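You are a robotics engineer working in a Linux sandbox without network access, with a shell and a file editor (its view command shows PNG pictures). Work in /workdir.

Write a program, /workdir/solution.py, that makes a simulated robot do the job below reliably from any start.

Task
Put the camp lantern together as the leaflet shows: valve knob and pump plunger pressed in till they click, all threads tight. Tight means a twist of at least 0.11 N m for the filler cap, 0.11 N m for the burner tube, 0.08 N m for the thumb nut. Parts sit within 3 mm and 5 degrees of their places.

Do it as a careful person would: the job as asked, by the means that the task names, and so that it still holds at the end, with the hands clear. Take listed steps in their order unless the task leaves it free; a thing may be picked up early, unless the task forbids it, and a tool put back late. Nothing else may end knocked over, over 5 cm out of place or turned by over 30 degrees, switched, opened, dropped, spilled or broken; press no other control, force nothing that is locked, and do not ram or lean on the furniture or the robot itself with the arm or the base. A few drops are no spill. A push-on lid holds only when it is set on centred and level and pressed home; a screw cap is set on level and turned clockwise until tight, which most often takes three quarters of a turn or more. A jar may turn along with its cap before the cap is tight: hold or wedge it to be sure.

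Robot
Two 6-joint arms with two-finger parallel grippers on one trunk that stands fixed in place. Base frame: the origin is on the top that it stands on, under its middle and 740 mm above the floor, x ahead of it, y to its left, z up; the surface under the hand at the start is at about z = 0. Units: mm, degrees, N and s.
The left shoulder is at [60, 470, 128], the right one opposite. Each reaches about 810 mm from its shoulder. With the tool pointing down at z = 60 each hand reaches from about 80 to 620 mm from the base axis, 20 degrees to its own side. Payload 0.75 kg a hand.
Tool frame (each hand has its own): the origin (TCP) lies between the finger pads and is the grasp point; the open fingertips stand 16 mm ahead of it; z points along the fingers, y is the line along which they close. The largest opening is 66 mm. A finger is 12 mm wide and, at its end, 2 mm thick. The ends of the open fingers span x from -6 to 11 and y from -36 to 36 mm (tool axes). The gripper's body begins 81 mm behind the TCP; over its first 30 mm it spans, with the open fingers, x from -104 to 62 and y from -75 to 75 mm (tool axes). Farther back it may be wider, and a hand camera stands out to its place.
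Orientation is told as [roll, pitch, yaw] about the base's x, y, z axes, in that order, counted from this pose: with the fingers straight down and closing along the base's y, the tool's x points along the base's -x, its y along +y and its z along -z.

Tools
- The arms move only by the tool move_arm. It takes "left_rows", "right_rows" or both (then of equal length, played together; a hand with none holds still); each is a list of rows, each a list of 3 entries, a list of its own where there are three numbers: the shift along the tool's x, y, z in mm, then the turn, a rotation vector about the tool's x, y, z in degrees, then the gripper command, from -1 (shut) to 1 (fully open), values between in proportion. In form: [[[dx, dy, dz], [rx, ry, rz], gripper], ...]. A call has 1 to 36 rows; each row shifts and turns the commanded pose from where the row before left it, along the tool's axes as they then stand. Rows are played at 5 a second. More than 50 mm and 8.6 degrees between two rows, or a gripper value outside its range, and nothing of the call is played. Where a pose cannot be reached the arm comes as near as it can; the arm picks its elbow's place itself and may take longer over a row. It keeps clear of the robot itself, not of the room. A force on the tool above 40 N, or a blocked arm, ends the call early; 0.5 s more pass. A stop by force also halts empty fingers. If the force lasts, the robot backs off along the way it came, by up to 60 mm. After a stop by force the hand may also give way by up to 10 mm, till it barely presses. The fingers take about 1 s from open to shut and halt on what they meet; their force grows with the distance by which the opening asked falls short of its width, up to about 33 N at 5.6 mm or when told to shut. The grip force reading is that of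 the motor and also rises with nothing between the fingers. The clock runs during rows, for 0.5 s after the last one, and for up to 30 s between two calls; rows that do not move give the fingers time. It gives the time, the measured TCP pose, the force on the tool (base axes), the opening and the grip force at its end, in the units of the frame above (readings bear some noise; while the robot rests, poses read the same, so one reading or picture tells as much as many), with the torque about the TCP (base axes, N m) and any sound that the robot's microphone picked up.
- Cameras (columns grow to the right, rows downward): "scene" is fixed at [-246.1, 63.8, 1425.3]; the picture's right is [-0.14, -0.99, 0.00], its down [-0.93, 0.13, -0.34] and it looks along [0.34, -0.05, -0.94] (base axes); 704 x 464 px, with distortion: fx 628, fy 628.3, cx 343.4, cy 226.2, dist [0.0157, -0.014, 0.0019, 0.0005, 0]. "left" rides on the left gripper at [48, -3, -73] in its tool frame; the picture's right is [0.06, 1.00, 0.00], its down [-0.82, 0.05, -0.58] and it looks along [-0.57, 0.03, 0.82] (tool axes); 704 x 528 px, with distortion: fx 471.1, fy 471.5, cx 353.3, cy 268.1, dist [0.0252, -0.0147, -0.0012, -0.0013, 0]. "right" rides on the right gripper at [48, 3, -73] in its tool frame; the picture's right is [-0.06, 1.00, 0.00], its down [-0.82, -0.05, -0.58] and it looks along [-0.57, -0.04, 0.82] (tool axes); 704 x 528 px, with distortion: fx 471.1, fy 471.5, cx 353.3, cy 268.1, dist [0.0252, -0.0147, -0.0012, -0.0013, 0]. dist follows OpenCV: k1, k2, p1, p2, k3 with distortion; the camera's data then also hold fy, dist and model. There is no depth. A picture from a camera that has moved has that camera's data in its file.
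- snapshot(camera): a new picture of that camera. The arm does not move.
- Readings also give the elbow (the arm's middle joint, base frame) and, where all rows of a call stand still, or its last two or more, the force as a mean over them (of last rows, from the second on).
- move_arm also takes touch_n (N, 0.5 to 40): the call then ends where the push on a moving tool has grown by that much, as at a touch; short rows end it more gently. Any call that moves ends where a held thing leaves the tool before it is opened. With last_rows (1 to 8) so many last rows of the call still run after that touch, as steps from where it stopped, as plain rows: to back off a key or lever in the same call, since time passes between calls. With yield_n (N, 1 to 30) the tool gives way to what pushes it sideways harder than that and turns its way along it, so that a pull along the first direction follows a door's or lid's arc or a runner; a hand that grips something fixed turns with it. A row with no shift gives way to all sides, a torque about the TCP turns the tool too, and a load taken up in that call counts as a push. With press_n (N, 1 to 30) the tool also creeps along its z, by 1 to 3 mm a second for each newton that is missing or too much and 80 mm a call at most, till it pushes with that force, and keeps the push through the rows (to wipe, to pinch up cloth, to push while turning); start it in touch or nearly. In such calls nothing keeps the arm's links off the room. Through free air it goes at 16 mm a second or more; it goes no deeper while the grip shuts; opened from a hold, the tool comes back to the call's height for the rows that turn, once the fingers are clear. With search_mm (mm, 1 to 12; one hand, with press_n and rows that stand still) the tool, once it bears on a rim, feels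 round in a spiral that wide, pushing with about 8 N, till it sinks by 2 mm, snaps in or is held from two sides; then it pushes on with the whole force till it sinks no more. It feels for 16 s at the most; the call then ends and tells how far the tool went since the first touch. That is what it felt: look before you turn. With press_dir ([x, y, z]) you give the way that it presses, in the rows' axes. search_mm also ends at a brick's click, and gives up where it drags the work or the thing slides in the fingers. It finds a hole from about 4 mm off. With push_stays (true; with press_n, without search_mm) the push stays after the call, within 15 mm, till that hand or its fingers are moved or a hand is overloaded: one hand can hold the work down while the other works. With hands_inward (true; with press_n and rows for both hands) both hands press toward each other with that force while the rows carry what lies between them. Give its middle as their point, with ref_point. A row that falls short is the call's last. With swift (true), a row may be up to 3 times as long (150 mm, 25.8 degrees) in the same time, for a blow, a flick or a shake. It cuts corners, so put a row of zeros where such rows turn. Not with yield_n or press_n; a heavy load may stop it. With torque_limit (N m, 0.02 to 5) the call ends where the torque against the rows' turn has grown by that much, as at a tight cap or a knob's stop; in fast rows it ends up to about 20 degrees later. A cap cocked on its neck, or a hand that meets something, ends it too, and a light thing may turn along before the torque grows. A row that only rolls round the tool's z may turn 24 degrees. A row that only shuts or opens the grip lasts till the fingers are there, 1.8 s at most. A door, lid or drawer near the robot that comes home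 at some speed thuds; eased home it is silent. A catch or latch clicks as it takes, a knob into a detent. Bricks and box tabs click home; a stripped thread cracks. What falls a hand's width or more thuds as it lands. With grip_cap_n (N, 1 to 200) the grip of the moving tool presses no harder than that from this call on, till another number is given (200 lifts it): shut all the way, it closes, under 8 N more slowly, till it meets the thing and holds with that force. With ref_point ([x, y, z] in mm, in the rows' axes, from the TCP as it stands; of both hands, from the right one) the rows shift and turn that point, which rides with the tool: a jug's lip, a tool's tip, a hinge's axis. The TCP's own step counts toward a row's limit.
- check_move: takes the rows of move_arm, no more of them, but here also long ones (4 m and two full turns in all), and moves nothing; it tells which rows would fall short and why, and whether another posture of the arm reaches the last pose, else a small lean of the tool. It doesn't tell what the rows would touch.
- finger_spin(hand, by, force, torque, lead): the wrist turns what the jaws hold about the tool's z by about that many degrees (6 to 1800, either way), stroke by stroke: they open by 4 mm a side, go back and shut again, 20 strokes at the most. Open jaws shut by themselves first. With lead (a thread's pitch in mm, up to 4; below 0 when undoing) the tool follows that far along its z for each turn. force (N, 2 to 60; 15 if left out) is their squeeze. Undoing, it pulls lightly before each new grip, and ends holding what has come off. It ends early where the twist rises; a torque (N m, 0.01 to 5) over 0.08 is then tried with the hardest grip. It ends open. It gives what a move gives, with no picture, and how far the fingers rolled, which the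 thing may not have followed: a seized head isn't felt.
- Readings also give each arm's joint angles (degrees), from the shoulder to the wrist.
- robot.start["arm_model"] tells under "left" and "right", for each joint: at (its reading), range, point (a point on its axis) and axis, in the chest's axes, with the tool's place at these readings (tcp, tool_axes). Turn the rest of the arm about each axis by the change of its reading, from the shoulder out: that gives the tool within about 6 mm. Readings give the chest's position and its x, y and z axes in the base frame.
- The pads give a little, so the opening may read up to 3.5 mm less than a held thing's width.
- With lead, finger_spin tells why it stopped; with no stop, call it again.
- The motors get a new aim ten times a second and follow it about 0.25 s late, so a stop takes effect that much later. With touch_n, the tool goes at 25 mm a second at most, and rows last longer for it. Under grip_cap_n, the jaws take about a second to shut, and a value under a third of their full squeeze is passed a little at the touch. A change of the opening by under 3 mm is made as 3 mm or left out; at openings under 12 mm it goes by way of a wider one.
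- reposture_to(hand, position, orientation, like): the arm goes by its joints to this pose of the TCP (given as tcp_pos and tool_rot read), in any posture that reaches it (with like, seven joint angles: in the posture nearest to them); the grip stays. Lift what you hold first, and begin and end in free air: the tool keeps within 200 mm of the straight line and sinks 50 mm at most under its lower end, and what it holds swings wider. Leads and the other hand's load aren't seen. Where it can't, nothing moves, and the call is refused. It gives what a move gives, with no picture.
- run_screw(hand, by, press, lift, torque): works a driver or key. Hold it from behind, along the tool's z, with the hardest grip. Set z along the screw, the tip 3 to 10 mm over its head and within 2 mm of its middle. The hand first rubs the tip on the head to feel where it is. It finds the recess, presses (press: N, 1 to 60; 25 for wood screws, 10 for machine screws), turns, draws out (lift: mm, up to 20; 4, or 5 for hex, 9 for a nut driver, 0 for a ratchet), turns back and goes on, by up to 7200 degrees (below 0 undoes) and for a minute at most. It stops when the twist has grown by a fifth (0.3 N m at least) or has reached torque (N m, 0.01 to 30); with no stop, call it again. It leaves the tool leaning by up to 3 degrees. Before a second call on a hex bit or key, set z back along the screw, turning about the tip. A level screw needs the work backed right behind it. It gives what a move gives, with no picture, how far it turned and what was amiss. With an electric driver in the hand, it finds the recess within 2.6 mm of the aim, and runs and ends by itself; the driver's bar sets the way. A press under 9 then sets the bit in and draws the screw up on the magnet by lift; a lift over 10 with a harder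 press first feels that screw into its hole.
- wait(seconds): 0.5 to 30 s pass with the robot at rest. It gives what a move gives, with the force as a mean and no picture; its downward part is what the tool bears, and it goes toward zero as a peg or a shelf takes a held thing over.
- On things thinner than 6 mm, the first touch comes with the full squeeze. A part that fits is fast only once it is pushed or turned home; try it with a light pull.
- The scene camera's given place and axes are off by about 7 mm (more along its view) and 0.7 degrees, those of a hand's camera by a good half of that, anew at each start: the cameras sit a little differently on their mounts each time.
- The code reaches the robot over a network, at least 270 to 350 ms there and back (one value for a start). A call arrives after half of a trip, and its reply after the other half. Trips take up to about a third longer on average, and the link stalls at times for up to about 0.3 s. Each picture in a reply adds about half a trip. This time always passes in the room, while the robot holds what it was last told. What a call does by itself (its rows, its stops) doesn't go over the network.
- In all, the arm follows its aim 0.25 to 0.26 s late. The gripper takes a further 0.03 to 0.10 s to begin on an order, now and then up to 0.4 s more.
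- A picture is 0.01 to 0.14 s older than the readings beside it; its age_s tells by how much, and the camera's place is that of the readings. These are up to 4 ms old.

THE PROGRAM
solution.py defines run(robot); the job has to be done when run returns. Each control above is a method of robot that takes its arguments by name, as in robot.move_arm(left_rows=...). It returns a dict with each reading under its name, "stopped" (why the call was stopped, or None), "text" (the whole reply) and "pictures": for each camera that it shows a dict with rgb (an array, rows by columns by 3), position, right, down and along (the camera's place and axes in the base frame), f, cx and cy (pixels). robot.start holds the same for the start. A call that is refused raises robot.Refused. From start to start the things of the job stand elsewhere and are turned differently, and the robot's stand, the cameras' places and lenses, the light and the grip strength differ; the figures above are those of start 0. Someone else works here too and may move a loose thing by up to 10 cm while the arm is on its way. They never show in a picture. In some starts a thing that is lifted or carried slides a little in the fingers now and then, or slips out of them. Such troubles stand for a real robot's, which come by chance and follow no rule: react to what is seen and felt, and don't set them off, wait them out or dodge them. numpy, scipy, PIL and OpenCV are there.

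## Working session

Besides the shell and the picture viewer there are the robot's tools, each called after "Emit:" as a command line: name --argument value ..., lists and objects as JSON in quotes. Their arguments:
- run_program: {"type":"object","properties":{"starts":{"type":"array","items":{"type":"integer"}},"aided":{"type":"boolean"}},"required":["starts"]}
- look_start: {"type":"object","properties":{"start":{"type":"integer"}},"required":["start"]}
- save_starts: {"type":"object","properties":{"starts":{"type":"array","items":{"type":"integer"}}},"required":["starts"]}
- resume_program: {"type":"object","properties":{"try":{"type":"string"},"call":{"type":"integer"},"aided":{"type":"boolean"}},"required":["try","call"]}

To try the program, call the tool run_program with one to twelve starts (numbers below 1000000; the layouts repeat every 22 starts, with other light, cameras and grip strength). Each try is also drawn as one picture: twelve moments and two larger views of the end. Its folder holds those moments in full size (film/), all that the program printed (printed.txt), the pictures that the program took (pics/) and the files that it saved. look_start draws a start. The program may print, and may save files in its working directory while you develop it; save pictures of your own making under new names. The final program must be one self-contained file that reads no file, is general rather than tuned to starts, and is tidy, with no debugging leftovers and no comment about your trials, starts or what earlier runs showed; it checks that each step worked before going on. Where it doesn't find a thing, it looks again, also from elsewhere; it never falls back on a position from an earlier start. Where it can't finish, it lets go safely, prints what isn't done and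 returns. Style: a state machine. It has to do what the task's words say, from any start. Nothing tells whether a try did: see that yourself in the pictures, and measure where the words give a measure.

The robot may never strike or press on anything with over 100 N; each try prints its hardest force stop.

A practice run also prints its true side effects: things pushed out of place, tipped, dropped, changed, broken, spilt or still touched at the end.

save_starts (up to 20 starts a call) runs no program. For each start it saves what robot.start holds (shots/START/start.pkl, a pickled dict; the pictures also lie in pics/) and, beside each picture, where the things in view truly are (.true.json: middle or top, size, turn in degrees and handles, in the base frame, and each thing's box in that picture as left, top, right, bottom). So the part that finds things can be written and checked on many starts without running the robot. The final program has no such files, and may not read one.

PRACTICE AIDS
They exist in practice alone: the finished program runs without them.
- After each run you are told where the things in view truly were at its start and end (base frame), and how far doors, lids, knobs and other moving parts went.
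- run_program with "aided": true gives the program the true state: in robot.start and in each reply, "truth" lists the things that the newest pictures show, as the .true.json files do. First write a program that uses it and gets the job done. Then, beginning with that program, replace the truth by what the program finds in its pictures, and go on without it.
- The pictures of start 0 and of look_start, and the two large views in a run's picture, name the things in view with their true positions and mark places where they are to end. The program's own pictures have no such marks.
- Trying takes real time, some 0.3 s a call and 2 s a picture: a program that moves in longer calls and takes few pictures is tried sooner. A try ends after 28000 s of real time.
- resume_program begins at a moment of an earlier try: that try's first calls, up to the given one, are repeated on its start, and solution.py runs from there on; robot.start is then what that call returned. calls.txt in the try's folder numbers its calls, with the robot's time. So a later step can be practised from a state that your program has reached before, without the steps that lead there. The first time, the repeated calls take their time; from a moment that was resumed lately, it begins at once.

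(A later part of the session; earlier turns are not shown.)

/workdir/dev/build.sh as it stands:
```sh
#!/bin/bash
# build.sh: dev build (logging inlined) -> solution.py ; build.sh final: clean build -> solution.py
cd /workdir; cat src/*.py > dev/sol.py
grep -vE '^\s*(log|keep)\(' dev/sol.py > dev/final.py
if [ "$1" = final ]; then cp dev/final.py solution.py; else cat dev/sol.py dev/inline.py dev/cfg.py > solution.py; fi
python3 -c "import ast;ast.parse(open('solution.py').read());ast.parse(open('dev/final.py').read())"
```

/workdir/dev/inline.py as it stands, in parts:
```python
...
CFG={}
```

```bash
cd /workdir/dev; python t22.py 032_start124 2 69 76 2>&1 | tail -3; cat t22.py | head -20; grep -a " entered" ../runs/032_start{110,120,130}/log.txt | cut -c8-110 | head -50
```

```text
import cv2,numpy as np,glob,sys
from tools import sheet
# usage: t22.py run zoom n[:cx,cy]...
run,z=sys.argv[1],float(sys.argv[2]); ims=[]
for a in sys.argv[3:]:
    n,*c=a.split(':'); f=glob.glob('../runs/%s/o%04d*.jpg'%(run,int(n)))[0]; im=cv2.imread(f)
    cx,cy=map(int,c[0].split(',')) if c else (352,264)
    M=np.array([[z,0,200-z*cx],[0,z,180-z*cy]]); im=cv2.warpAffine(im,M,(400,360),flags=cv2.INTER_CUBIC if z>1 else cv2.INTER_AREA); cv2.putText(im,f[-9:-4],(3,14),0,.5,(0,255,255),1); ims.append(im)
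sheet(ims,min(4,len(ims)))
/032_start110/log.txt:  88   173s entered [0.3 -0.3 47.1 1.7] None None
/032_start110/log.txt: 165   310s entered [-0.7 -0.8 6.5 0.5] None None
/032_start110/log.txt: 241   444s entered [-0.4 -0.1 4.4 0.2] None None
/032_start110/log.txt: 318   579s entered [-1.1 0.8 1.7 1.1] None None
/032_start110/log.txt: 361   647s entered [-0.1 -0.1 23.7 1.7] None None
/032_start110/log.txt: 435   763s entered [0.0 0.2 6.8 1.3] None None
/032_start110/log.txt: 559   973s entered [-0.3 -1.2 57.4 1.2] None None
/032_start110/log.txt: 603  1046s entered [-0.2 -2.5 3.1 1.8] None None
/032_start110/log.txt: 627  1079s entered [-0.5 -0.5 2.6 1.0] None None
/032_start110/log.txt: 646  1107s entered [0.5 1.4 2.1 1.3] None None
/032_start110/log.txt: 727  1247s entered [0.3 0.3 32.8 2.2] None None
/032_start110/log.txt: 774  1325s entered [0.3 -0.2 12.6 1.0] None None
/032_start110/log.txt: 797  1358s entered [0.6 0.9 14.2 1.9] None None
/032_start110/log.txt: 820  1388s entered [2.6 2.1 13.9 1.6] None None
/032_start110/log.txt: 843  1419s entered [0.2 -0.3 7.9 2.6] None None
/032_start120/log.txt:  81   163s entered [-0.7 0.6 48.5 0.9] None None
/032_start120/log.txt: 165   304s entered [0.2 0.5 13.1 1.1] None None
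/032_start120/log.txt: 183   325s entered [-0.8 0.3 8.9 1.3] None None
/032_start120/log.txt: 258   459s entered [-0.4 1.0 6.0 0.5] None None
/032_start120/log.txt: 348   607s entered [0.0 -0.4 10.9 0.3] None None
/032_start120/log.txt: 373   638s entered [-0.6 0.3 3.5 2.8] None None
/032_start120/log.txt: 416   707s entered [0.1 0.6 21.5 0.8] None None
/032_start120/log.txt: 486   818s entered [-0.3 0.9 9.2 1.0] None None
/032_start120/log.txt: 674  1134s entered [-0.5 0.9 59.9 3.7] None None
/032_start120/log.txt: 722  1213s entered [-1.2 -3.8 1.7 2.4] None None
/032_start120/log.txt: 739  1238s entered [-0.4 -1.8 2.7 1.8] None None
/032_start120/log.txt: 778  1292s entered [-0.2 -2.9 2.6 2.8] None None
/032_start120/log.txt: 804  1327s entered [-0.2 -2.2 1.8 1.7] None None
/032_start120/log.txt: 930  1538s entered [-0.6 0.9 33.7 4.4] None None
/032_start120/log.txt:1016  1675s entered [-1.3 0.5 7.1 1.0] None None
/032_start130/log.txt:  86   174s entered [0.2 0.3 47.8 0.4] None None
/032_start130/log.txt: 160   304s entered [-0.3 -0.8 8.5 1.8] None None
/032_start130/log.txt: 216   398s entered [-0.2 -0.1 7.0 1.3] None None
/032_start130/log.txt: 299   539s entered [0.9 -0.6 7.8 0.7] None None
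/032_start130/log.txt: 319   564s entered [-0.1 0.3 10.4 0.7] None None
/032_start130/log.txt: 338   587s entered [0.8 -1.0 3.9 1.1] None None
/032_start130/log.txt: 382   657s entered [0.1 0.8 21.9 2.8] None None
/032_start130/log.txt: 458   779s entered [-0.5 -0.1 7.6 1.8] None None
/032_start130/log.txt: 646  1142s entered [-0.3 0.6 58.0 3.2] None None
/032_start130/log.txt: 716  1252s entered [-0.5 0.0 0.9 0.4] None None
/032_start130/log.txt: 792  1382s entered [-0.1 0.5 32.8 3.1] None None
/032_start130/log.txt: 879  1528s entered [0.1 0.9 15.2 1.6] None None
/032_start130/log.txt: 913  1573s entered [0.3 -0.5 13.9 0.9] None None
/032_start130/log.txt: 936  1602s entered [-0.0 2.7 14.6 1.0] None None
/032_start130/log.txt: 960  1633s entered [0.2 -0.7 8.6 2.9] None None
```

View /workdir/dev/a.png

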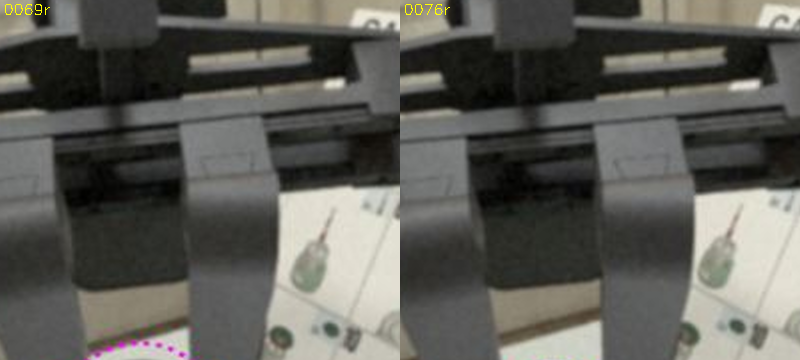

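```bash
cd /workdir/dev; python t22.py 032_start124 0.68 69 76 2>&1 | tail -3; cp a.png b.png; python t22.py 032_start124 2.5 69:300,420 76:300,420; python -c "
import cv2,numpy as np
cv2.imwrite('a.png',np.vstack([cv2.imread('b.png'),cv2.imread('a.png')]))"
```

```text
(no output)
```

View /workdir/dev/a.png

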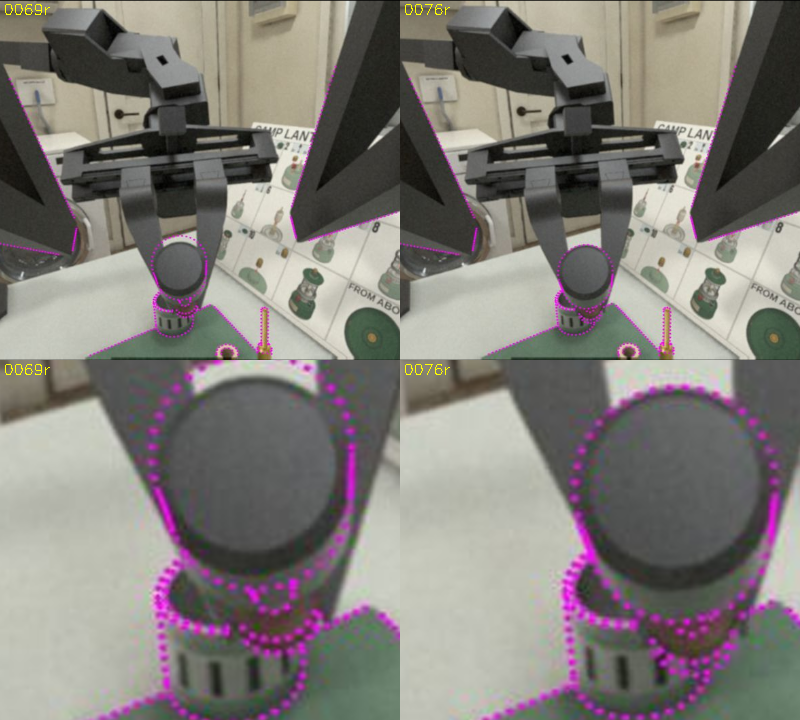

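```bash
cd /workdir; ls runs/032_start121/ck101*; cat > dev/cfg.py <<'EOF'
_run=run
def run(robot):
    if robot.start['clock']>100: CFG['resume']=('032_start121',1012)
    _run(robot)
EOF
dev/build.sh
```

```text
runs/032_start121/ck1011.pkl
runs/032_start121/ck1012.pkl
runs/032_start121/ck1016.pkl
```

Emit:
resume_program --try "032_start121" --call 1012

```text
start 121: the program ran to its end; ended at 1767 s after 29 calls; force stops 0; side effects: none; picture: runs/033_start121/film.png
truly, at the start (base frame, mm): lantern tank middle [393.0, -93.0, 70.0], turned -84.0 degrees; steel collar middle [397.0, 268.0, 26.0], turned 87.0 degrees; burner pan middle [286.0, -455.0, 13.0], turned 55.0 degrees; mesh mantle middle [387.0, 189.0, 29.0], turned 3.0 degrees; lantern globe middle [430.0, -285.0, 56.0], turned -90.0 degrees; globe guard middle [447.0, -448.0, 53.0], turned 176.0 degrees; lantern hood middle [292.0, -287.0, 19.0], turned -90.0 degrees; filler cap middle [312.0, 213.0, 16.0], turned -79.0 degrees; valve knob middle [227.0, 148.0, 14.0], turned 93.0 degrees; pump plunger middle [359.0, 142.0, 16.0], turned -105.0 degrees; burner tube middle [410.0, 80.0, 71.0], turned -90.0 degrees; thumb nut middle [251.0, 232.0, 19.0], turned 130.0 degrees; green parts board middle [345.0, 150.0, 12.0], turned -90.0 degrees; lantern leaflet middle [631.0, 171.0, 133.0], turned -90.0 degrees; blue parts board middle [360.0, -360.0, 3.0], turned -90.0 degrees; teal t-shirt middle [619.0, -313.0, 30.0], its own corners (two of the hem, then the upper outer ends) [[627.0, -351.0, 4.0], [572.0, -338.0, 1.0], [615.0, -250.0, 1.0], [685.0, -375.0, 1.0]], the middle of its top edge [661.0, -315.0, 3.0], 20% lying open
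truly, at the end (base frame, mm): lantern tank middle [323.0, -123.0, 70.0], turned -99.0 degrees; steel collar middle [322.0, -123.0, 91.0], turned 76.0 degrees; burner pan middle [323.0, -123.0, 119.0], turned 92.0 degrees; mesh mantle middle [323.0, -123.0, 168.0], turned -66.0 degrees; lantern globe middle [322.0, -124.0, 166.0], turned -88.0 degrees; globe guard middle [324.0, -125.0, 163.0], turned -110.0 degrees; lantern hood middle [323.0, -123.0, 228.0], turned -53.0 degrees; filler cap middle [331.0, -70.0, 80.0], turned -113.0 degrees; valve knob middle [269.0, -115.0, 80.0], turned 12.0 degrees; pump plunger middle [315.0, -175.0, 53.0], turned 53.0 degrees; burner tube middle [323.0, -123.0, 191.0], turned -156.0 degrees; thumb nut middle [323.0, -123.0, 254.0], turned 55.0 degrees; blue parts board middle [360.0, -360.0, 3.0], turned -90.0 degrees; yellow plug middle [222.0, -553.0, 6.0], turned -130.0 degrees; yellow plug middle [222.0, -581.0, 6.0], turned 109.0 degrees; yellow plug lead middle [354.0, -567.0, 2.0]
The lantern is put together.
calls 1041 real 108 cpu 6 MB 139 left []
```

```bash
cd /workdir; ls runs | tail -3; grep -av "route\|sink" runs/033_start121/log.txt | cut -c1-170; cat dev/cfg.py
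```

```text
032_start130
032_start131
033_start121
1012  1710s == recover thumb nut 0s
1015  1717s == plan thumb nut 14s
1015  1717s leg thumb nut right 0.92 [-0.0 0.0 19.0 0.0 180.0 0.0] rest False
1015  1717s == approach thumb nut 14s
1018  1724s track thumb nut 1 (0.65 0.74) (1.00 0.79)
1018  1724s == pick thumb nut 24s
1020  1728s track thumb nut 1 (0.75) (1.00)
1025  1736s gripped 22.20 [-0.1 0.2 0.2 -0.0 -0.0 0.2]
1025  1736s == tighten thumb nut 41s
1026  1737s stroke 2211.19 True -0.17 0.02 ()
1026  1737s == snug thumb nut 47s
1029  1740s snug (0.33 0.31 0.21) True ()
1029  1740s == leave thumb nut 60s
1033  1748s == check thumb nut 75s
1034  1748s track thumb nut 1 (0.72 0.74) (1.00 0.80)
1034  1748s checked [-0.7 0.3 2.4 0.4] None None
1034  1748s == plan  77s
1034  1748s == inspect  77s
1035  1752s post 58 0 1.00 [54.6 -29.4 109.8 -1.3 76.1 0.2]
1037  1754s post 58 0 1.00 [67.1 13.3 64.7 -2.1 81.4 4.3]
1039  1759s track tank 1 (0.65) (10.56)
1039  1759s yaw 0 1.97 1.97
1039  1759s end None None
1039  1759s inspect ((unger (0.56 0.40)) ( knob (0.61 1.68)) (r cap (0.72 0.96)) (ollar (0.00 0)) (r pan (0.72 1.25)) ( tube (0.00 0)) (antle (0.34 0.51)) (globe (0.71 0.
1039  1759s == finish  98s
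_run=run
def run(robot):
    if robot.start['clock']>100: CFG['resume']=('032_start121',1012)
    _run(robot)
```

```bash
cd /workdir; : > dev/cfg.py; dev/build.sh
```

```text
(no output)
```

Emit:
run_program --starts '[133,134,135,136,137,139,140,147,151,143,142,152]'

```text
start 133: the program ran to its end; ended at 1848 s after 1022 calls; force stops 0; side effects: none; picture: runs/034_start133/film.png
truly, at the start (base frame, mm): lantern tank middle [234.0, -97.0, 70.0], turned 6.0 degrees; steel collar middle [366.0, 145.0, 27.0], turned -141.0 degrees; burner pan middle [240.0, -432.0, 13.0], turned -88.0 degrees; mesh mantle middle [290.0, 80.0, 29.0], turned -90.0 degrees; lantern globe middle [304.0, -292.0, 56.0], turned -84.0 degrees; globe guard middle [385.0, -427.0, 53.0], turned -88.0 degrees; lantern hood middle [175.0, -274.0, 19.0], turned -92.0 degrees; filler cap middle [167.0, 135.0, 10.0], turned -50.0 degrees; valve knob middle [248.0, 148.0, 16.0], turned -168.0 degrees; pump plunger middle [397.0, 33.0, 10.0], turned -107.0 degrees; burner tube middle [360.0, 80.0, 71.0], turned -90.0 degrees; thumb nut middle [201.0, 63.0, 19.0], turned -55.0 degrees; blue parts board middle [313.0, -355.0, 3.0], turned -88.0 degrees; green parts board middle [295.0, 150.0, 12.0], turned -90.0 degrees; teal t-shirt middle [569.0, -312.0, 30.0], its own corners (two of the hem, then the upper outer ends) [[577.0, -351.0, 4.0], [522.0, -338.0, 1.0], [565.0, -250.0, 1.0], [635.0, -375.0, 1.0]], the middle of its top edge [611.0, -315.0, 3.0], 20% lying open; lantern leaflet middle [581.0, 210.0, 133.0], turned -92.0 degrees
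truly, at the end (base frame, mm): lantern tank middle [238.0, -109.0, 70.0], turned 0.0 degrees; steel collar middle [239.0, -109.0, 91.0], turned -109.0 degrees; burner pan middle [239.0, -109.0, 119.0], turned -49.0 degrees; mesh mantle middle [239.0, -110.0, 168.0], turned -66.0 degrees; lantern globe middle [239.0, -109.0, 166.0], turned 11.0 degrees; globe guard middle [240.0, -110.0, 163.0], turned 33.0 degrees; lantern hood middle [238.0, -110.0, 229.0], turned -59.0 degrees; filler cap middle [185.0, -110.0, 80.0], turned -28.0 degrees; valve knob middle [239.0, -163.0, 80.0], turned -49.0 degrees; pump plunger middle [291.0, -109.0, 53.0], turned 49.0 degrees; burner tube middle [238.0, -109.0, 191.0], turned -158.0 degrees; thumb nut middle [238.0, -109.0, 254.0], turned -32.0 degrees; blue parts board middle [313.0, -354.0, 3.0], turned -88.0 degrees; yellow plug middle [172.0, -553.0, 6.0], turned -130.0 degrees; yellow plug lead middle [304.0, -567.0, 2.0]; yellow plug middle [172.0, -581.0, 6.0], turned 109.0 degrees
burner tube: it is not in the fingers as it should be
burner tube: it is not in the fingers as it should be
The lantern is put together.
calls 1022 real 3488 cpu 228 MB 323 left []

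start 134: the program ran to its end; ended at 1607 s after 907 calls; force stops 0; side effects: none; picture: runs/034_start134/film.png
truly, at the start (base frame, mm): lantern tank middle [306.0, -82.0, 70.0], turned -73.0 degrees; steel collar middle [367.0, 233.0, 27.0], turned -177.0 degrees; burner pan middle [292.0, -427.0, 13.0], turned -92.0 degrees; mesh mantle middle [283.0, 74.0, 29.0], turned 79.0 degrees; lantern globe middle [442.0, -282.0, 56.0], turned -92.0 degrees; globe guard middle [441.0, -454.0, 53.0], turned -179.0 degrees; lantern hood middle [270.0, -276.0, 19.0], turned 76.0 degrees; filler cap middle [353.0, 124.0, 16.0], turned -44.0 degrees; valve knob middle [254.0, 132.0, 16.0], turned 8.0 degrees; pump plunger middle [473.0, 12.0, 10.0], turned -92.0 degrees; burner tube middle [410.0, 80.0, 71.0], turned -90.0 degrees; thumb nut middle [223.0, 65.0, 15.0], turned 150.0 degrees; green parts board middle [345.0, 150.0, 12.0], turned -90.0 degrees; blue parts board middle [370.0, -355.0, 3.0], turned -92.0 degrees; lantern leaflet middle [629.0, 172.0, 133.0], turned -90.0 degrees; teal t-shirt middle [619.0, -312.0, 30.0], its own corners (two of the hem, then the upper outer ends) [[627.0, -351.0, 4.0], [572.0, -338.0, 1.0], [615.0, -250.0, 1.0], [685.0, -375.0, 1.0]], the middle of its top edge [661.0, -315.0, 3.0], 20% lying open
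truly, at the end (base frame, mm): lantern tank middle [300.0, -78.0, 70.0], turned -83.0 degrees; steel collar middle [300.0, -79.0, 91.0], turned 167.0 degrees; burner pan middle [300.0, -78.0, 119.0], turned -60.0 degrees; mesh mantle middle [301.0, -78.0, 168.0], turned 128.0 degrees; lantern globe middle [301.0, -78.0, 166.0], turned -56.0 degrees; globe guard middle [301.0, -79.0, 163.0], turned -117.0 degrees; lantern hood middle [301.0, -78.0, 228.0], turned 91.0 degrees; filler cap middle [294.0, -26.0, 80.0], turned -30.0 degrees; valve knob middle [247.0, -85.0, 80.0], turned -81.0 degrees; pump plunger middle [307.0, -131.0, 53.0], turned -101.0 degrees; burner tube middle [300.0, -78.0, 191.0], turned -142.0 degrees; thumb nut middle [300.0, -78.0, 254.0], turned -24.0 degrees; blue parts board middle [370.0, -355.0, 3.0], turned -92.0 degrees; yellow plug middle [222.0, -553.0, 6.0], turned -130.0 degrees; yellow plug middle [222.0, -581.0, 6.0], turned 109.0 degrees; yellow plug lead middle [354.0, -567.0, 2.0]
globe guard: the fingers did not close on it
The lantern is put together.
calls 907 real 3117 cpu 202 MB 323 left []

start 135: the program ran to its end; ended at 1849 s after 1051 calls; force stops 0; side effects: none; picture: runs/034_start135/film.png
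truly, at the start (base frame, mm): lantern tank middle [381.0, -106.0, 70.0], turned 6.0 degrees; steel collar middle [355.0, 210.0, 27.0], turned -90.0 degrees; burner pan middle [260.0, -472.0, 13.0], turned 179.0 degrees; mesh mantle middle [226.0, 247.0, 29.0], turned 84.0 degrees; lantern globe middle [380.0, -285.0, 56.0], turned -90.0 degrees; globe guard middle [402.0, -399.0, 53.0], turned 178.0 degrees; lantern hood middle [223.0, -293.0, 19.0], turned -98.0 degrees; filler cap middle [281.0, 156.0, 16.0], turned 75.0 degrees; valve knob middle [169.0, 199.0, 10.0], turned 52.0 degrees; pump plunger middle [328.0, 125.0, 16.0], turned 67.0 degrees; burner tube middle [360.0, 80.0, 71.0], turned -90.0 degrees; thumb nut middle [225.0, 80.0, 19.0], turned -90.0 degrees; green parts board middle [295.0, 150.0, 12.0], turned -90.0 degrees; lantern leaflet middle [575.0, 215.0, 133.0], turned -90.0 degrees; blue parts board middle [310.0, -360.0, 3.0], turned -90.0 degrees; teal t-shirt middle [569.0, -312.0, 30.0], its own corners (two of the hem, then the upper outer ends) [[577.0, -351.0, 4.0], [522.0, -338.0, 1.0], [565.0, -250.0, 1.0], [635.0, -375.0, 1.0]], the middle of its top edge [611.0, -315.0, 3.0], 20% lying open
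truly, at the end (base frame, mm): lantern tank middle [347.0, -134.0, 70.0], turned 2.0 degrees; steel collar middle [346.0, -134.0, 91.0], turned -141.0 degrees; burner pan middle [347.0, -134.0, 119.0], turned -139.0 degrees; mesh mantle middle [347.0, -133.0, 168.0], turned 31.0 degrees; lantern globe middle [347.0, -133.0, 166.0], turned -67.0 degrees; globe guard middle [347.0, -134.0, 163.0], turned -121.0 degrees; lantern hood middle [347.0, -133.0, 228.0], turned -101.0 degrees; filler cap middle [294.0, -136.0, 80.0], turned 31.0 degrees; valve knob middle [349.0, -187.0, 80.0], turned -54.0 degrees; burner tube middle [347.0, -134.0, 191.0], turned -157.0 degrees; thumb nut middle [347.0, -134.0, 254.0], turned 164.0 degrees; blue parts board middle [310.0, -360.0, 3.0], turned -90.0 degrees; yellow plug middle [172.0, -553.0, 6.0], turned -130.0 degrees; yellow plug lead middle [304.0, -567.0, 2.0]; yellow plug middle [172.0, -581.0, 6.0], turned 109.0 degrees; green parts board middle [295.0, 151.0, 12.0], turned -90.0 degrees
mesh mantle: the left arm fell short: stopped in row 10 (left hand): the held thing left the tool; the commanded pose is now the measured one
thumb nut: it is not in the fingers as it should be
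thumb nut: it is not in the fingers as it should be
thumb nut: the right arm cannot reach a pose
The lantern is put together.
calls 1051 real 3592 cpu 225 MB 323 left []

start 136: the program ran to its end; ended at 1645 s after 970 calls; force stops 0; side effects: none; picture: runs/034_start136/film.png
truly, at the start (base frame, mm): lantern tank middle [355.0, 1.0, 70.0], turned -82.0 degrees; steel collar middle [449.0, 353.0, 25.0], turned 157.0 degrees; burner pan middle [275.0, -334.0, 13.0], turned -91.0 degrees; mesh mantle middle [441.0, 84.0, 17.0], turned 174.0 degrees; lantern globe middle [450.0, -236.0, 56.0], turned -13.0 degrees; globe guard middle [404.0, -368.0, 53.0], turned 98.0 degrees; lantern hood middle [285.0, -186.0, 19.0], turned -91.0 degrees; filler cap middle [320.0, 232.0, 16.0], turned -5.0 degrees; valve knob middle [248.0, 238.0, 16.0], turned -118.0 degrees; pump plunger middle [360.0, 128.0, 13.0], turned -28.0 degrees; burner tube middle [410.0, 180.0, 71.0], turned -90.0 degrees; thumb nut middle [462.0, 206.0, 16.0], turned 44.0 degrees; blue parts board middle [351.0, -261.0, 3.0], turned -91.0 degrees; green parts board middle [345.0, 250.0, 12.0], turned -90.0 degrees; teal t-shirt middle [619.0, -213.0, 30.0], its own corners (two of the hem, then the upper outer ends) [[627.0, -251.0, 4.0], [572.0, -238.0, 1.0], [615.0, -150.0, 1.0], [685.0, -275.0, 1.0]], the middle of its top edge [661.0, -215.0, 3.0], 20% lying open; lantern leaflet middle [625.0, 315.0, 133.0], turned -90.0 degrees
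truly, at the end (base frame, mm): lantern tank middle [230.0, -33.0, 70.0], turned -92.0 degrees; steel collar middle [230.0, -33.0, 91.0], turned 63.0 degrees; burner pan middle [230.0, -32.0, 119.0], turned -69.0 degrees; mesh mantle middle [230.0, -32.0, 168.0], turned 159.0 degrees; lantern globe middle [231.0, -31.0, 166.0], turned 20.0 degrees; globe guard middle [231.0, -31.0, 163.0], turned 162.0 degrees; lantern hood middle [230.0, -32.0, 229.0], turned -88.0 degrees; filler cap middle [232.0, 20.0, 80.0], turned 0.0 degrees; valve knob middle [176.0, -30.0, 80.0], turned -115.0 degrees; pump plunger middle [227.0, -86.0, 53.0], turned 88.0 degrees; burner tube middle [230.0, -33.0, 191.0], turned 174.0 degrees; thumb nut middle [230.0, -33.0, 254.0], turned -37.0 degrees; yellow plug middle [222.0, -453.0, 6.0], turned -130.0 degrees; yellow plug middle [222.0, -481.0, 6.0], turned 109.0 degrees; white plug middle [222.0, -501.0, 6.0], turned 129.0 degrees; blue parts board middle [351.0, -262.0, 3.0], turned -91.0 degrees
pump plunger: it is not in the fingers as it should be
The lantern is put together.
calls 970 real 3201 cpu 197 MB 323 left []

start 137: the program ran to its end; ended at 1727 s after 946 calls; force stops 0; side effects: none; picture: runs/034_start137/film.png
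truly, at the start (base frame, mm): lantern tank middle [305.0, -91.0, 70.0], turned 19.0 degrees; steel collar middle [436.0, 272.0, 25.0], turned -146.0 degrees; burner pan middle [283.0, -428.0, 13.0], turned -90.0 degrees; mesh mantle middle [340.0, 80.0, 29.0], turned -90.0 degrees; lantern globe middle [445.0, -305.0, 56.0], turned -164.0 degrees; globe guard middle [428.0, -428.0, 53.0], turned -90.0 degrees; lantern hood middle [290.0, -280.0, 19.0], turned -90.0 degrees; filler cap middle [281.0, 157.0, 16.0], turned 98.0 degrees; valve knob middle [225.0, 184.0, 13.0], turned -11.0 degrees; pump plunger middle [336.0, 235.0, 16.0], turned -180.0 degrees; burner tube middle [410.0, 80.0, 71.0], turned -90.0 degrees; thumb nut middle [392.0, 124.0, 19.0], turned 81.0 degrees; green parts board middle [345.0, 150.0, 12.0], turned -90.0 degrees; blue parts board middle [358.0, -353.0, 3.0], turned -90.0 degrees; teal t-shirt middle [619.0, -313.0, 30.0], its own corners (two of the hem, then the upper outer ends) [[627.0, -351.0, 4.0], [572.0, -338.0, 1.0], [615.0, -250.0, 1.0], [685.0, -375.0, 1.0]], the middle of its top edge [661.0, -315.0, 3.0], 20% lying open; lantern leaflet middle [629.0, 213.0, 133.0], turned -91.0 degrees
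truly, at the end (base frame, mm): lantern tank middle [301.0, -93.0, 70.0], turned 17.0 degrees; steel collar middle [301.0, -93.0, 91.0], turned 52.0 degrees; burner pan middle [301.0, -92.0, 119.0], turned -52.0 degrees; mesh mantle middle [301.0, -92.0, 168.0], turned -79.0 degrees; lantern globe middle [302.0, -92.0, 166.0], turned -116.0 degrees; globe guard middle [301.0, -93.0, 163.0], turned -21.0 degrees; lantern hood middle [301.0, -92.0, 229.0], turned -77.0 degrees; filler cap middle [250.0, -108.0, 80.0], turned 23.0 degrees; valve knob middle [317.0, -144.0, 80.0], turned -52.0 degrees; pump plunger middle [352.0, -77.0, 53.0], turned -175.0 degrees; burner tube middle [301.0, -93.0, 191.0], turned -159.0 degrees; thumb nut middle [301.0, -93.0, 254.0], turned 78.0 degrees; blue parts board middle [358.0, -353.0, 3.0], turned -90.0 degrees; yellow plug middle [222.0, -553.0, 6.0], turned -130.0 degrees; yellow plug middle [222.0, -581.0, 6.0], turned 109.0 degrees; yellow plug lead middle [354.0, -567.0, 2.0]
mesh mantle: the right arm fell short: stopped in row 6 (right hand): the held thing left the tool; the commanded pose is now the measured one
The lantern is put together.
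calls 946 real 3373 cpu 191 MB 322 left []

start 139: the program ran to its end; ended at 1726 s after 969 calls; force stops 0; side effects: none; picture: runs/034_start139/film.png
truly, at the start (base frame, mm): lantern tank middle [322.0, -96.0, 70.0], turned -67.0 degrees; steel collar middle [405.0, 267.0, 26.0], turned 102.0 degrees; burner pan middle [279.0, -455.0, 13.0], turned -111.0 degrees; mesh mantle middle [340.0, 80.0, 29.0], turned -90.0 degrees; lantern globe middle [464.0, -278.0, 56.0], turned 13.0 degrees; globe guard middle [427.0, -469.0, 53.0], turned 14.0 degrees; lantern hood middle [292.0, -287.0, 19.0], turned -90.0 degrees; filler cap middle [316.0, 225.0, 16.0], turned 52.0 degrees; valve knob middle [280.0, 100.0, 16.0], turned 3.0 degrees; pump plunger middle [420.0, -44.0, 10.0], turned -92.0 degrees; burner tube middle [410.0, 80.0, 71.0], turned -90.0 degrees; thumb nut middle [420.0, 179.0, 19.0], turned -16.0 degrees; green parts board middle [345.0, 150.0, 12.0], turned -90.0 degrees; blue parts board middle [360.0, -360.0, 3.0], turned -90.0 degrees; lantern leaflet middle [620.0, 195.0, 133.0], turned -87.0 degrees; teal t-shirt middle [619.0, -313.0, 30.0], its own corners (two of the hem, then the upper outer ends) [[627.0, -351.0, 4.0], [572.0, -338.0, 1.0], [615.0, -250.0, 1.0], [685.0, -375.0, 1.0]], the middle of its top edge [661.0, -315.0, 3.0], 20% lying open
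truly, at the end (base frame, mm): lantern tank middle [324.0, -93.0, 70.0], turned -76.0 degrees; steel collar middle [325.0, -94.0, 91.0], turned -69.0 degrees; burner pan middle [325.0, -93.0, 119.0], turned -51.0 degrees; mesh mantle middle [325.0, -93.0, 168.0], turned -88.0 degrees; lantern globe middle [326.0, -93.0, 166.0], turned 56.0 degrees; globe guard middle [324.0, -93.0, 163.0], turned 71.0 degrees; lantern hood middle [323.0, -93.0, 229.0], turned -75.0 degrees; filler cap middle [312.0, -42.0, 80.0], turned 43.0 degrees; valve knob middle [272.0, -106.0, 80.0], turned -48.0 degrees; burner tube middle [324.0, -93.0, 191.0], turned -158.0 degrees; thumb nut middle [324.0, -93.0, 254.0], turned -12.0 degrees; blue parts board middle [360.0, -360.0, 3.0], turned -90.0 degrees; yellow plug middle [222.0, -553.0, 6.0], turned -130.0 degrees; yellow plug middle [222.0, -581.0, 6.0], turned 109.0 degrees; yellow plug lead middle [354.0, -567.0, 2.0]; white plug middle [222.0, -601.0, 6.0], turned 129.0 degrees
burner pan: it is gone from under the hand
thumb nut: it is not in the fingers as it should be
The lantern is put together.
calls 969 real 3285 cpu 216 MB 323 left []

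start 140: the program ran to its end; ended at 1810 s after 1028 calls; force stops 0; side effects: none; picture: runs/034_start140/film.png
truly, at the start (base frame, mm): lantern tank middle [346.0, -92.0, 70.0], turned 94.0 degrees; steel collar middle [438.0, 264.0, 25.0], turned -179.0 degrees; burner pan middle [309.0, -457.0, 13.0], turned -176.0 degrees; mesh mantle middle [454.0, 63.0, 29.0], turned -174.0 degrees; lantern globe middle [430.0, -285.0, 56.0], turned -90.0 degrees; globe guard middle [451.0, -464.0, 53.0], turned 158.0 degrees; lantern hood middle [234.0, -269.0, 19.0], turned -86.0 degrees; filler cap middle [338.0, 207.0, 16.0], turned -1.0 degrees; valve knob middle [352.0, 139.0, 16.0], turned 140.0 degrees; pump plunger middle [404.0, 131.0, 16.0], turned 7.0 degrees; burner tube middle [410.0, 80.0, 71.0], turned -90.0 degrees; thumb nut middle [275.0, 80.0, 19.0], turned -90.0 degrees; green parts board middle [345.0, 150.0, 12.0], turned -90.0 degrees; lantern leaflet middle [627.0, 141.0, 133.0], turned -89.0 degrees; blue parts board middle [360.0, -360.0, 3.0], turned -90.0 degrees; teal t-shirt middle [619.0, -313.0, 30.0], its own corners (two of the hem, then the upper outer ends) [[627.0, -351.0, 4.0], [572.0, -338.0, 1.0], [615.0, -250.0, 1.0], [685.0, -375.0, 1.0]], the middle of its top edge [661.0, -315.0, 3.0], 20% lying open
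truly, at the end (base frame, mm): lantern tank middle [322.0, -108.0, 70.0], turned 85.0 degrees; steel collar middle [322.0, -109.0, 91.0], turned 40.0 degrees; burner pan middle [323.0, -108.0, 119.0], turned -146.0 degrees; mesh mantle middle [323.0, -108.0, 168.0], turned 131.0 degrees; lantern globe middle [323.0, -107.0, 166.0], turned -79.0 degrees; globe guard middle [323.0, -107.0, 163.0], turned -152.0 degrees; lantern hood middle [323.0, -108.0, 228.0], turned -36.0 degrees; filler cap middle [318.0, -161.0, 80.0], turned -25.0 degrees; valve knob middle [376.0, -113.0, 80.0], turned 77.0 degrees; pump plunger middle [327.0, -55.0, 53.0], turned 61.0 degrees; burner tube middle [322.0, -108.0, 191.0], turned -159.0 degrees; thumb nut middle [322.0, -108.0, 254.0], turned 54.0 degrees; blue parts board middle [360.0, -360.0, 3.0], turned -90.0 degrees; yellow plug lead middle [354.0, -567.0, 2.0]; green parts board middle [344.0, 151.0, 12.0], turned -90.0 degrees; white plug lead middle [354.0, -615.0, 2.0]
The lantern is put together.
calls 1028 real 3381 cpu 199 MB 323 left []

start 147: the program ran to its end; ended at 1622 s after 936 calls; force stops 0; side effects: none; picture: runs/034_start147/film.png
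truly, at the start (base frame, mm): lantern tank middle [312.0, -78.0, 70.0], turned 156.0 degrees; steel collar middle [405.0, 210.0, 27.0], turned -90.0 degrees; burner pan middle [285.0, -435.0, 13.0], turned -90.0 degrees; mesh mantle middle [506.0, 53.0, 16.0], turned -89.0 degrees; lantern globe middle [446.0, -308.0, 56.0], turned -49.0 degrees; globe guard middle [461.0, -454.0, 53.0], turned 0.0 degrees; lantern hood middle [292.0, -287.0, 19.0], turned -90.0 degrees; filler cap middle [255.0, 136.0, 16.0], turned 75.0 degrees; valve knob middle [343.0, 219.0, 16.0], turned -132.0 degrees; pump plunger middle [368.0, 126.0, 16.0], turned 85.0 degrees; burner tube middle [410.0, 80.0, 71.0], turned -90.0 degrees; thumb nut middle [275.0, 80.0, 19.0], turned -90.0 degrees; green parts board middle [345.0, 150.0, 12.0], turned -90.0 degrees; lantern leaflet middle [623.0, 215.0, 133.0], turned -89.0 degrees; blue parts board middle [360.0, -360.0, 3.0], turned -90.0 degrees; teal t-shirt middle [619.0, -313.0, 30.0], its own corners (two of the hem, then the upper outer ends) [[627.0, -351.0, 4.0], [572.0, -338.0, 1.0], [615.0, -250.0, 1.0], [685.0, -375.0, 1.0]], the middle of its top edge [661.0, -315.0, 3.0], 20% lying open
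truly, at the end (base frame, mm): lantern tank middle [308.0, -81.0, 70.0], turned 147.0 degrees; steel collar middle [308.0, -81.0, 91.0], turned -62.0 degrees; burner pan middle [307.0, -81.0, 119.0], turned -33.0 degrees; mesh mantle middle [308.0, -81.0, 168.0], turned -169.0 degrees; lantern globe middle [308.0, -81.0, 166.0], turned -24.0 degrees; globe guard middle [307.0, -81.0, 163.0], turned 76.0 degrees; lantern hood middle [307.0, -81.0, 229.0], turned -75.0 degrees; valve knob middle [337.0, -35.0, 80.0], turned 169.0 degrees; pump plunger middle [263.0, -52.0, 53.0], turned -7.0 degrees; burner tube middle [308.0, -81.0, 191.0], turned -130.0 degrees; thumb nut middle [308.0, -81.0, 254.0], turned -15.0 degrees; blue parts board middle [360.0, -360.0, 3.0], turned -90.0 degrees; yellow plug middle [222.0, -553.0, 6.0], turned -130.0 degrees; yellow plug middle [222.0, -581.0, 6.0], turned 109.0 degrees; yellow plug lead middle [354.0, -567.0, 2.0]; white plug middle [222.0, -601.0, 6.0], turned 129.0 degrees
The lantern is put together.
calls 936 real 3315 cpu 205 MB 323 left []

start 151: the program ran to its end; ended at 1806 s after 1049 calls; force stops 0; side effects: none; picture: runs/034_start151/film.png
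truly, at the start (base frame, mm): lantern tank middle [400.0, -99.0, 70.0], turned -103.0 degrees; steel collar middle [355.0, 228.0, 27.0], turned 88.0 degrees; burner pan middle [289.0, -434.0, 13.0], turned -89.0 degrees; mesh mantle middle [368.0, 147.0, 29.0], turned -144.0 degrees; lantern globe middle [431.0, -281.0, 56.0], turned -89.0 degrees; globe guard middle [426.0, -458.0, 53.0], turned -92.0 degrees; lantern hood middle [293.0, -286.0, 19.0], turned -89.0 degrees; filler cap middle [220.0, 198.0, 10.0], turned -123.0 degrees; valve knob middle [287.0, 201.0, 16.0], turned 110.0 degrees; pump plunger middle [418.0, 182.0, 16.0], turned 164.0 degrees; burner tube middle [410.0, 80.0, 71.0], turned -90.0 degrees; thumb nut middle [334.0, 67.0, 19.0], turned 125.0 degrees; green parts board middle [345.0, 150.0, 12.0], turned -90.0 degrees; lantern leaflet middle [632.0, 195.0, 133.0], turned -92.0 degrees; blue parts board middle [363.0, -357.0, 3.0], turned -89.0 degrees; teal t-shirt middle [619.0, -313.0, 30.0], its own corners (two of the hem, then the upper outer ends) [[627.0, -351.0, 4.0], [572.0, -338.0, 1.0], [615.0, -250.0, 1.0], [685.0, -375.0, 1.0]], the middle of its top edge [661.0, -315.0, 3.0], 20% lying open
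truly, at the end (base frame, mm): lantern tank middle [338.0, -124.0, 70.0], turned -108.0 degrees; steel collar middle [339.0, -124.0, 91.0], turned 4.0 degrees; burner pan middle [339.0, -124.0, 119.0], turned -56.0 degrees; mesh mantle middle [338.0, -124.0, 168.0], turned 136.0 degrees; lantern globe middle [338.0, -125.0, 166.0], turned -46.0 degrees; globe guard middle [339.0, -126.0, 163.0], turned -35.0 degrees; lantern hood middle [338.0, -124.0, 229.0], turned -66.0 degrees; filler cap middle [354.0, -73.0, 80.0], turned 137.0 degrees; valve knob middle [287.0, -108.0, 80.0], turned -28.0 degrees; pump plunger middle [322.0, -174.0, 53.0], turned 53.0 degrees; burner tube middle [338.0, -124.0, 191.0], turned -141.0 degrees; thumb nut middle [338.0, -124.0, 254.0], turned 73.0 degrees; blue parts board middle [363.0, -357.0, 3.0], turned -89.0 degrees; yellow plug lead middle [354.0, -567.0, 2.0]; green parts board middle [345.0, 150.0, 12.0], turned -90.0 degrees; white plug middle [222.0, -629.0, 6.0], turned 104.0 degrees
pump plunger: it is not in the fingers as it should be
The lantern is put together.
calls 1049 real 3489 cpu 217 MB 323 left []

start 143: the program ran to its end; ended at 1835 s after 993 calls; force stops 0; side effects: none; picture: runs/034_start143/film.png
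truly, at the start (base frame, mm): lantern tank middle [393.0, -93.0, 70.0], turned -84.0 degrees; steel collar middle [397.0, 268.0, 26.0], turned 87.0 degrees; burner pan middle [286.0, -455.0, 13.0], turned 55.0 degrees; mesh mantle middle [387.0, 189.0, 29.0], turned 3.0 degrees; lantern globe middle [430.0, -285.0, 56.0], turned -90.0 degrees; globe guard middle [447.0, -448.0, 53.0], turned 176.0 degrees; lantern hood middle [292.0, -287.0, 19.0], turned -90.0 degrees; filler cap middle [312.0, 213.0, 16.0], turned -79.0 degrees; valve knob middle [227.0, 148.0, 14.0], turned 93.0 degrees; pump plunger middle [359.0, 142.0, 16.0], turned -105.0 degrees; burner tube middle [410.0, 80.0, 71.0], turned -90.0 degrees; thumb nut middle [251.0, 232.0, 19.0], turned 130.0 degrees; green parts board middle [345.0, 150.0, 12.0], turned -90.0 degrees; blue parts board middle [360.0, -360.0, 3.0], turned -90.0 degrees; lantern leaflet middle [631.0, 171.0, 133.0], turned -90.0 degrees; teal t-shirt middle [619.0, -313.0, 30.0], its own corners (two of the hem, then the upper outer ends) [[627.0, -351.0, 4.0], [572.0, -338.0, 1.0], [615.0, -250.0, 1.0], [685.0, -375.0, 1.0]], the middle of its top edge [661.0, -315.0, 3.0], 20% lying open
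truly, at the end (base frame, mm): lantern tank middle [318.0, -128.0, 70.0], turned -93.0 degrees; steel collar middle [317.0, -128.0, 91.0], turned 76.0 degrees; burner pan middle [317.0, -129.0, 119.0], turned 90.0 degrees; mesh mantle middle [318.0, -128.0, 168.0], turned -57.0 degrees; lantern globe middle [317.0, -129.0, 166.0], turned -51.0 degrees; globe guard middle [317.0, -127.0, 163.0], turned -99.0 degrees; lantern hood middle [319.0, -128.0, 229.0], turned -92.0 degrees; filler cap middle [321.0, -75.0, 80.0], turned -118.0 degrees; valve knob middle [264.0, -125.0, 80.0], turned -38.0 degrees; pump plunger middle [315.0, -181.0, 53.0], turned 88.0 degrees; burner tube middle [318.0, -128.0, 191.0], turned -165.0 degrees; thumb nut middle [318.0, -128.0, 254.0], turned 40.0 degrees; blue parts board middle [360.0, -360.0, 3.0], turned -90.0 degrees; yellow plug middle [222.0, -553.0, 6.0], turned -130.0 degrees; yellow plug middle [222.0, -581.0, 6.0], turned 109.0 degrees; yellow plug lead middle [354.0, -567.0, 2.0]
globe guard: it is not in the fingers as it should be
thumb nut: it is not in the fingers as it should be
The lantern is put together.
calls 993 real 3481 cpu 234 MB 323 left []

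start 142: the program ran to its end; ended at 1660 s after 909 calls; force stops 0; side effects: none; picture: runs/034_start142/film.png
truly, at the start (base frame, mm): lantern tank middle [345.0, -99.0, 70.0], turned -89.0 degrees; steel collar middle [382.0, 237.0, 27.0], turned -170.0 degrees; burner pan middle [285.0, -435.0, 13.0], turned -90.0 degrees; mesh mantle middle [446.0, 136.0, 29.0], turned 16.0 degrees; lantern globe middle [420.0, -350.0, 56.0], turned 92.0 degrees; globe guard middle [409.0, -472.0, 53.0], turned -4.0 degrees; lantern hood middle [246.0, -283.0, 19.0], turned 173.0 degrees; filler cap middle [231.0, 95.0, 15.0], turned 161.0 degrees; valve knob middle [339.0, 165.0, 16.0], turned 142.0 degrees; pump plunger middle [240.0, 229.0, 12.0], turned -115.0 degrees; burner tube middle [410.0, 80.0, 71.0], turned -90.0 degrees; thumb nut middle [451.0, 74.0, 19.0], turned 179.0 degrees; green parts board middle [345.0, 150.0, 12.0], turned -90.0 degrees; blue parts board middle [360.0, -360.0, 3.0], turned -90.0 degrees; teal t-shirt middle [619.0, -313.0, 30.0], its own corners (two of the hem, then the upper outer ends) [[627.0, -351.0, 4.0], [572.0, -338.0, 1.0], [615.0, -250.0, 1.0], [685.0, -375.0, 1.0]], the middle of its top edge [661.0, -315.0, 3.0], 20% lying open; lantern leaflet middle [624.0, 208.0, 133.0], turned -89.0 degrees
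truly, at the end (base frame, mm): lantern tank middle [348.0, -105.0, 70.0], turned -94.0 degrees; steel collar middle [348.0, -105.0, 91.0], turned 106.0 degrees; burner pan middle [348.0, -105.0, 119.0], turned -51.0 degrees; mesh mantle middle [348.0, -105.0, 168.0], turned 176.0 degrees; lantern globe middle [348.0, -105.0, 166.0], turned 129.0 degrees; globe guard middle [347.0, -104.0, 163.0], turned 65.0 degrees; lantern hood middle [348.0, -106.0, 229.0], turned -165.0 degrees; filler cap middle [352.0, -52.0, 80.0], turned 35.0 degrees; valve knob middle [295.0, -101.0, 80.0], turned 41.0 degrees; pump plunger middle [344.0, -158.0, 53.0], turned -7.0 degrees; burner tube middle [348.0, -105.0, 191.0], turned 162.0 degrees; thumb nut middle [348.0, -105.0, 254.0], turned 83.0 degrees; blue parts board middle [360.0, -360.0, 3.0], turned -90.0 degrees; yellow plug lead middle [354.0, -567.0, 2.0]; white plug middle [222.0, -601.0, 6.0], turned 129.0 degrees; green parts board middle [345.0, 150.0, 12.0], turned -90.0 degrees
The lantern is put together.
calls 909 real 3273 cpu 176 MB 323 left []

start 152: the program ran to its end; ended at 1822 s after 1030 calls; force stops 0; side effects: none; picture: runs/034_start152/film.png
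truly, at the start (base frame, mm): lantern tank middle [306.0, -82.0, 70.0], turned -88.0 degrees; steel collar middle [386.0, 223.0, 27.0], turned -75.0 degrees; burner pan middle [285.0, -435.0, 13.0], turned -90.0 degrees; mesh mantle middle [438.0, -16.0, 16.0], turned 4.0 degrees; lantern globe middle [413.0, -299.0, 56.0], turned -12.0 degrees; globe guard middle [441.0, -446.0, 53.0], turned 74.0 degrees; lantern hood middle [232.0, -268.0, 19.0], turned -63.0 degrees; filler cap middle [216.0, 127.0, 10.0], turned 167.0 degrees; valve knob middle [262.0, 218.0, 16.0], turned 163.0 degrees; pump plunger middle [368.0, 160.0, 16.0], turned -155.0 degrees; burner tube middle [410.0, 80.0, 71.0], turned -90.0 degrees; thumb nut middle [275.0, 80.0, 19.0], turned -90.0 degrees; green parts board middle [345.0, 150.0, 12.0], turned -90.0 degrees; blue parts board middle [360.0, -360.0, 3.0], turned -90.0 degrees; lantern leaflet middle [615.0, 195.0, 133.0], turned -86.0 degrees; teal t-shirt middle [619.0, -313.0, 30.0], its own corners (two of the hem, then the upper outer ends) [[627.0, -351.0, 4.0], [572.0, -338.0, 1.0], [615.0, -250.0, 1.0], [685.0, -375.0, 1.0]], the middle of its top edge [661.0, -315.0, 3.0], 20% lying open
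truly, at the end (base frame, mm): lantern tank middle [302.0, -79.0, 70.0], turned -92.0 degrees; steel collar middle [302.0, -80.0, 91.0], turned -53.0 degrees; burner pan middle [302.0, -80.0, 119.0], turned -47.0 degrees; mesh mantle middle [302.0, -80.0, 168.0], turned 16.0 degrees; lantern globe middle [303.0, -79.0, 166.0], turned 26.0 degrees; globe guard middle [303.0, -79.0, 163.0], turned 134.0 degrees; lantern hood middle [302.0, -78.0, 229.0], turned -52.0 degrees; filler cap middle [304.0, -26.0, 80.0], turned 99.0 degrees; valve knob middle [248.0, -78.0, 80.0], turned 42.0 degrees; pump plunger middle [301.0, -132.0, 53.0], turned 75.0 degrees; burner tube middle [302.0, -79.0, 191.0], turned -126.0 degrees; thumb nut middle [302.0, -79.0, 254.0], turned -28.0 degrees; blue parts board middle [360.0, -360.0, 3.0], turned -90.0 degrees; yellow plug middle [222.0, -553.0, 6.0], turned -130.0 degrees; yellow plug middle [222.0, -581.0, 6.0], turned 109.0 degrees; white plug middle [222.0, -601.0, 6.0], turned 129.0 degrees
The lantern is put together.
calls 1030 real 3727 cpu 240 MB 323 left []
```

```bash
cd /workdir; cp -r src dev/src_034; for s in 135 137; do echo "--- $s"; grep -av "route\|sink" runs/034_start$s/log.txt | grep -a -B6 -A16 "left the tool" | cut -c1-140; done; echo; grep -av "route\|sink" runs/034_start135/log.txt | grep -a -B14 -A10 "cannot reach" | cut -c1-140
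```

```text
--- 135
 563   983s == pick mesh mantle 1738s
 565   986s track mesh mantle 1 (0.86) (1.00)
 569   994s gripped 33.10 [0.4 -1.4 0.2 -0.1 0.3 0.3]
 570   996s == deliver mesh mantle 1753s
 571   996s track mesh mantle 1 (0.80) (0.81)
 571   996s == set_down mesh mantle 1754s
 572  1000s !! TROUBLE the left arm fell short: stopped in row 10 (left hand): the held thing left the tool; the commanded pose is now the m
 572  1000s == recover mesh mantle 1759s
 576  1008s == plan mesh mantle 1768s
 584  1020s    try mesh mantle 0.93 False [255.7 112.0 28.4] 0.45
 584  1020s search mesh mantle 4 True None
 584  1020s leg mesh mantle right 4.05 [-1.8 0.0 40.8 0.0 165.0 0.0] rest False
 584  1020s == approach mesh mantle 1786s
 587  1032s track mesh mantle 1 (0.92) (1.00)
 587  1032s == pick mesh mantle 1797s
 589  1034s track mesh mantle 1 (0.88) (1.00)
 595  1044s gripped 32.90 [-1.0 -0.1 -0.5 0.0 -0.2 0.1]
 596  1046s == deliver mesh mantle 1813s
 597  1046s track mesh mantle 1 (0.79) (0.81)
 597  1046s == carry mesh mantle 1815s
 598  1052s post 58 0 1.39 [64.9 15.1 44.8 1.7 96.0 -1.3]
 599  1056s == insert mesh mantle 1829s
 601  1056s track mesh mantle 1 (0.63 0.66) (1.47 3.35)
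--- 137
 554  1006s leg mesh mantle right 4.32 [-1.8 0.0 40.8 0.0 165.0 0.0] rest False
 554  1006s == approach mesh mantle 1877s
 557  1016s track mesh mantle 1 (0.95) (0.91)
 557  1016s == pick mesh mantle 1888s
 559  1019s track mesh mantle 1 (0.94) (1.00)
 568  1033s gripped 32.50 [-0.5 -0.0 -0.6 0.2 0.1 0.2]
 569  1036s !! TROUBLE the right arm fell short: stopped in row 6 (right hand): the held thing left the tool; the commanded pose is now the 
 569  1036s == recover mesh mantle 1912s
 573  1045s == plan mesh mantle 1921s
 582  1063s    try mesh mantle 0.92 False [336.6 77.8 28.5] 0.12
 582  1063s search mesh mantle 4 True None
 582  1063s leg mesh mantle right 4.21 [-1.8 0.0 40.8 0.0 165.0 0.0] rest False
 582  1063s == approach mesh mantle 1948s
 585  1074s track mesh mantle 1 (0.95) (1.00)
 585  1074s == pick mesh mantle 1960s
 587  1076s track mesh mantle 1 (0.94) (0.99)
 595  1089s gripped 32.50 [-0.7 0.2 -1.3 0.2 0.1 -0.1]
 597  1093s == deliver mesh mantle 1983s
 598  1093s track mesh mantle 1 (0.84) (0.82)
 598  1093s == carry mesh mantle 1985s
 599  1098s post 58 0 1.42 [67.7 3.2 62.0 -2.5 94.2 2.4]
 600  1102s == insert mesh mantle 2001s
 602  1102s track mesh mantle 1 (0.65 0.64) (1.50 2.71)

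 805  1384s track thumb nut 4 (0.21) (0.73)
 805  1384s == carry thumb nut 2605s
 806  1393s post 68 -30 0.68 [45.2 22.3 40.3 26.3 92.9 -43.9]
 807  1396s == insert thumb nut 2630s
 809  1396s track thumb nut 1 (0.07 0.62) (1.58 3.02)
 809  1396s track thumb nut 4 (0.18 0.63) (1.46 3.02)
 809  1396s !! TROUBLE it is not in the fingers as it should be
 809  1396s == recover thumb nut 2637s
 811  1402s pivot (7 9 14 22 33 47 35 51 45 18 17) 2
 811  1402s track thumb nut 1 (0.56) (0.77)
 812  1405s == plan thumb nut 2653s
 812  1405s == unload thumb nut 2653s
 812  1405s == set_down thumb nut 2654s
 814  1411s track thumb nut 1 (0.57) (0.80)
 814  1411s !! TROUBLE the right arm cannot reach a pose
 814  1411s == recover thumb nut 2668s
 816  1414s pivot (22 37 43 44 54 66 60 60 28 18 36) 0
 816  1414s track thumb nut 1 (0.71) (0.65)
 816  1414s == plan thumb nut 2674s
 816  1414s == deliver thumb nut 2674s
 818  1418s track thumb nut 1 (0.69) (0.66)
 818  1418s == set_down thumb nut 2684s
 821  1431s track thumb nut 1 (0.73) (0.65)
 829  1441s set down [0.0 -1.8 0.6 -0.4 0.1 0.4]
 834  1449s track thumb nut 1 (0.25) (1.00)
```

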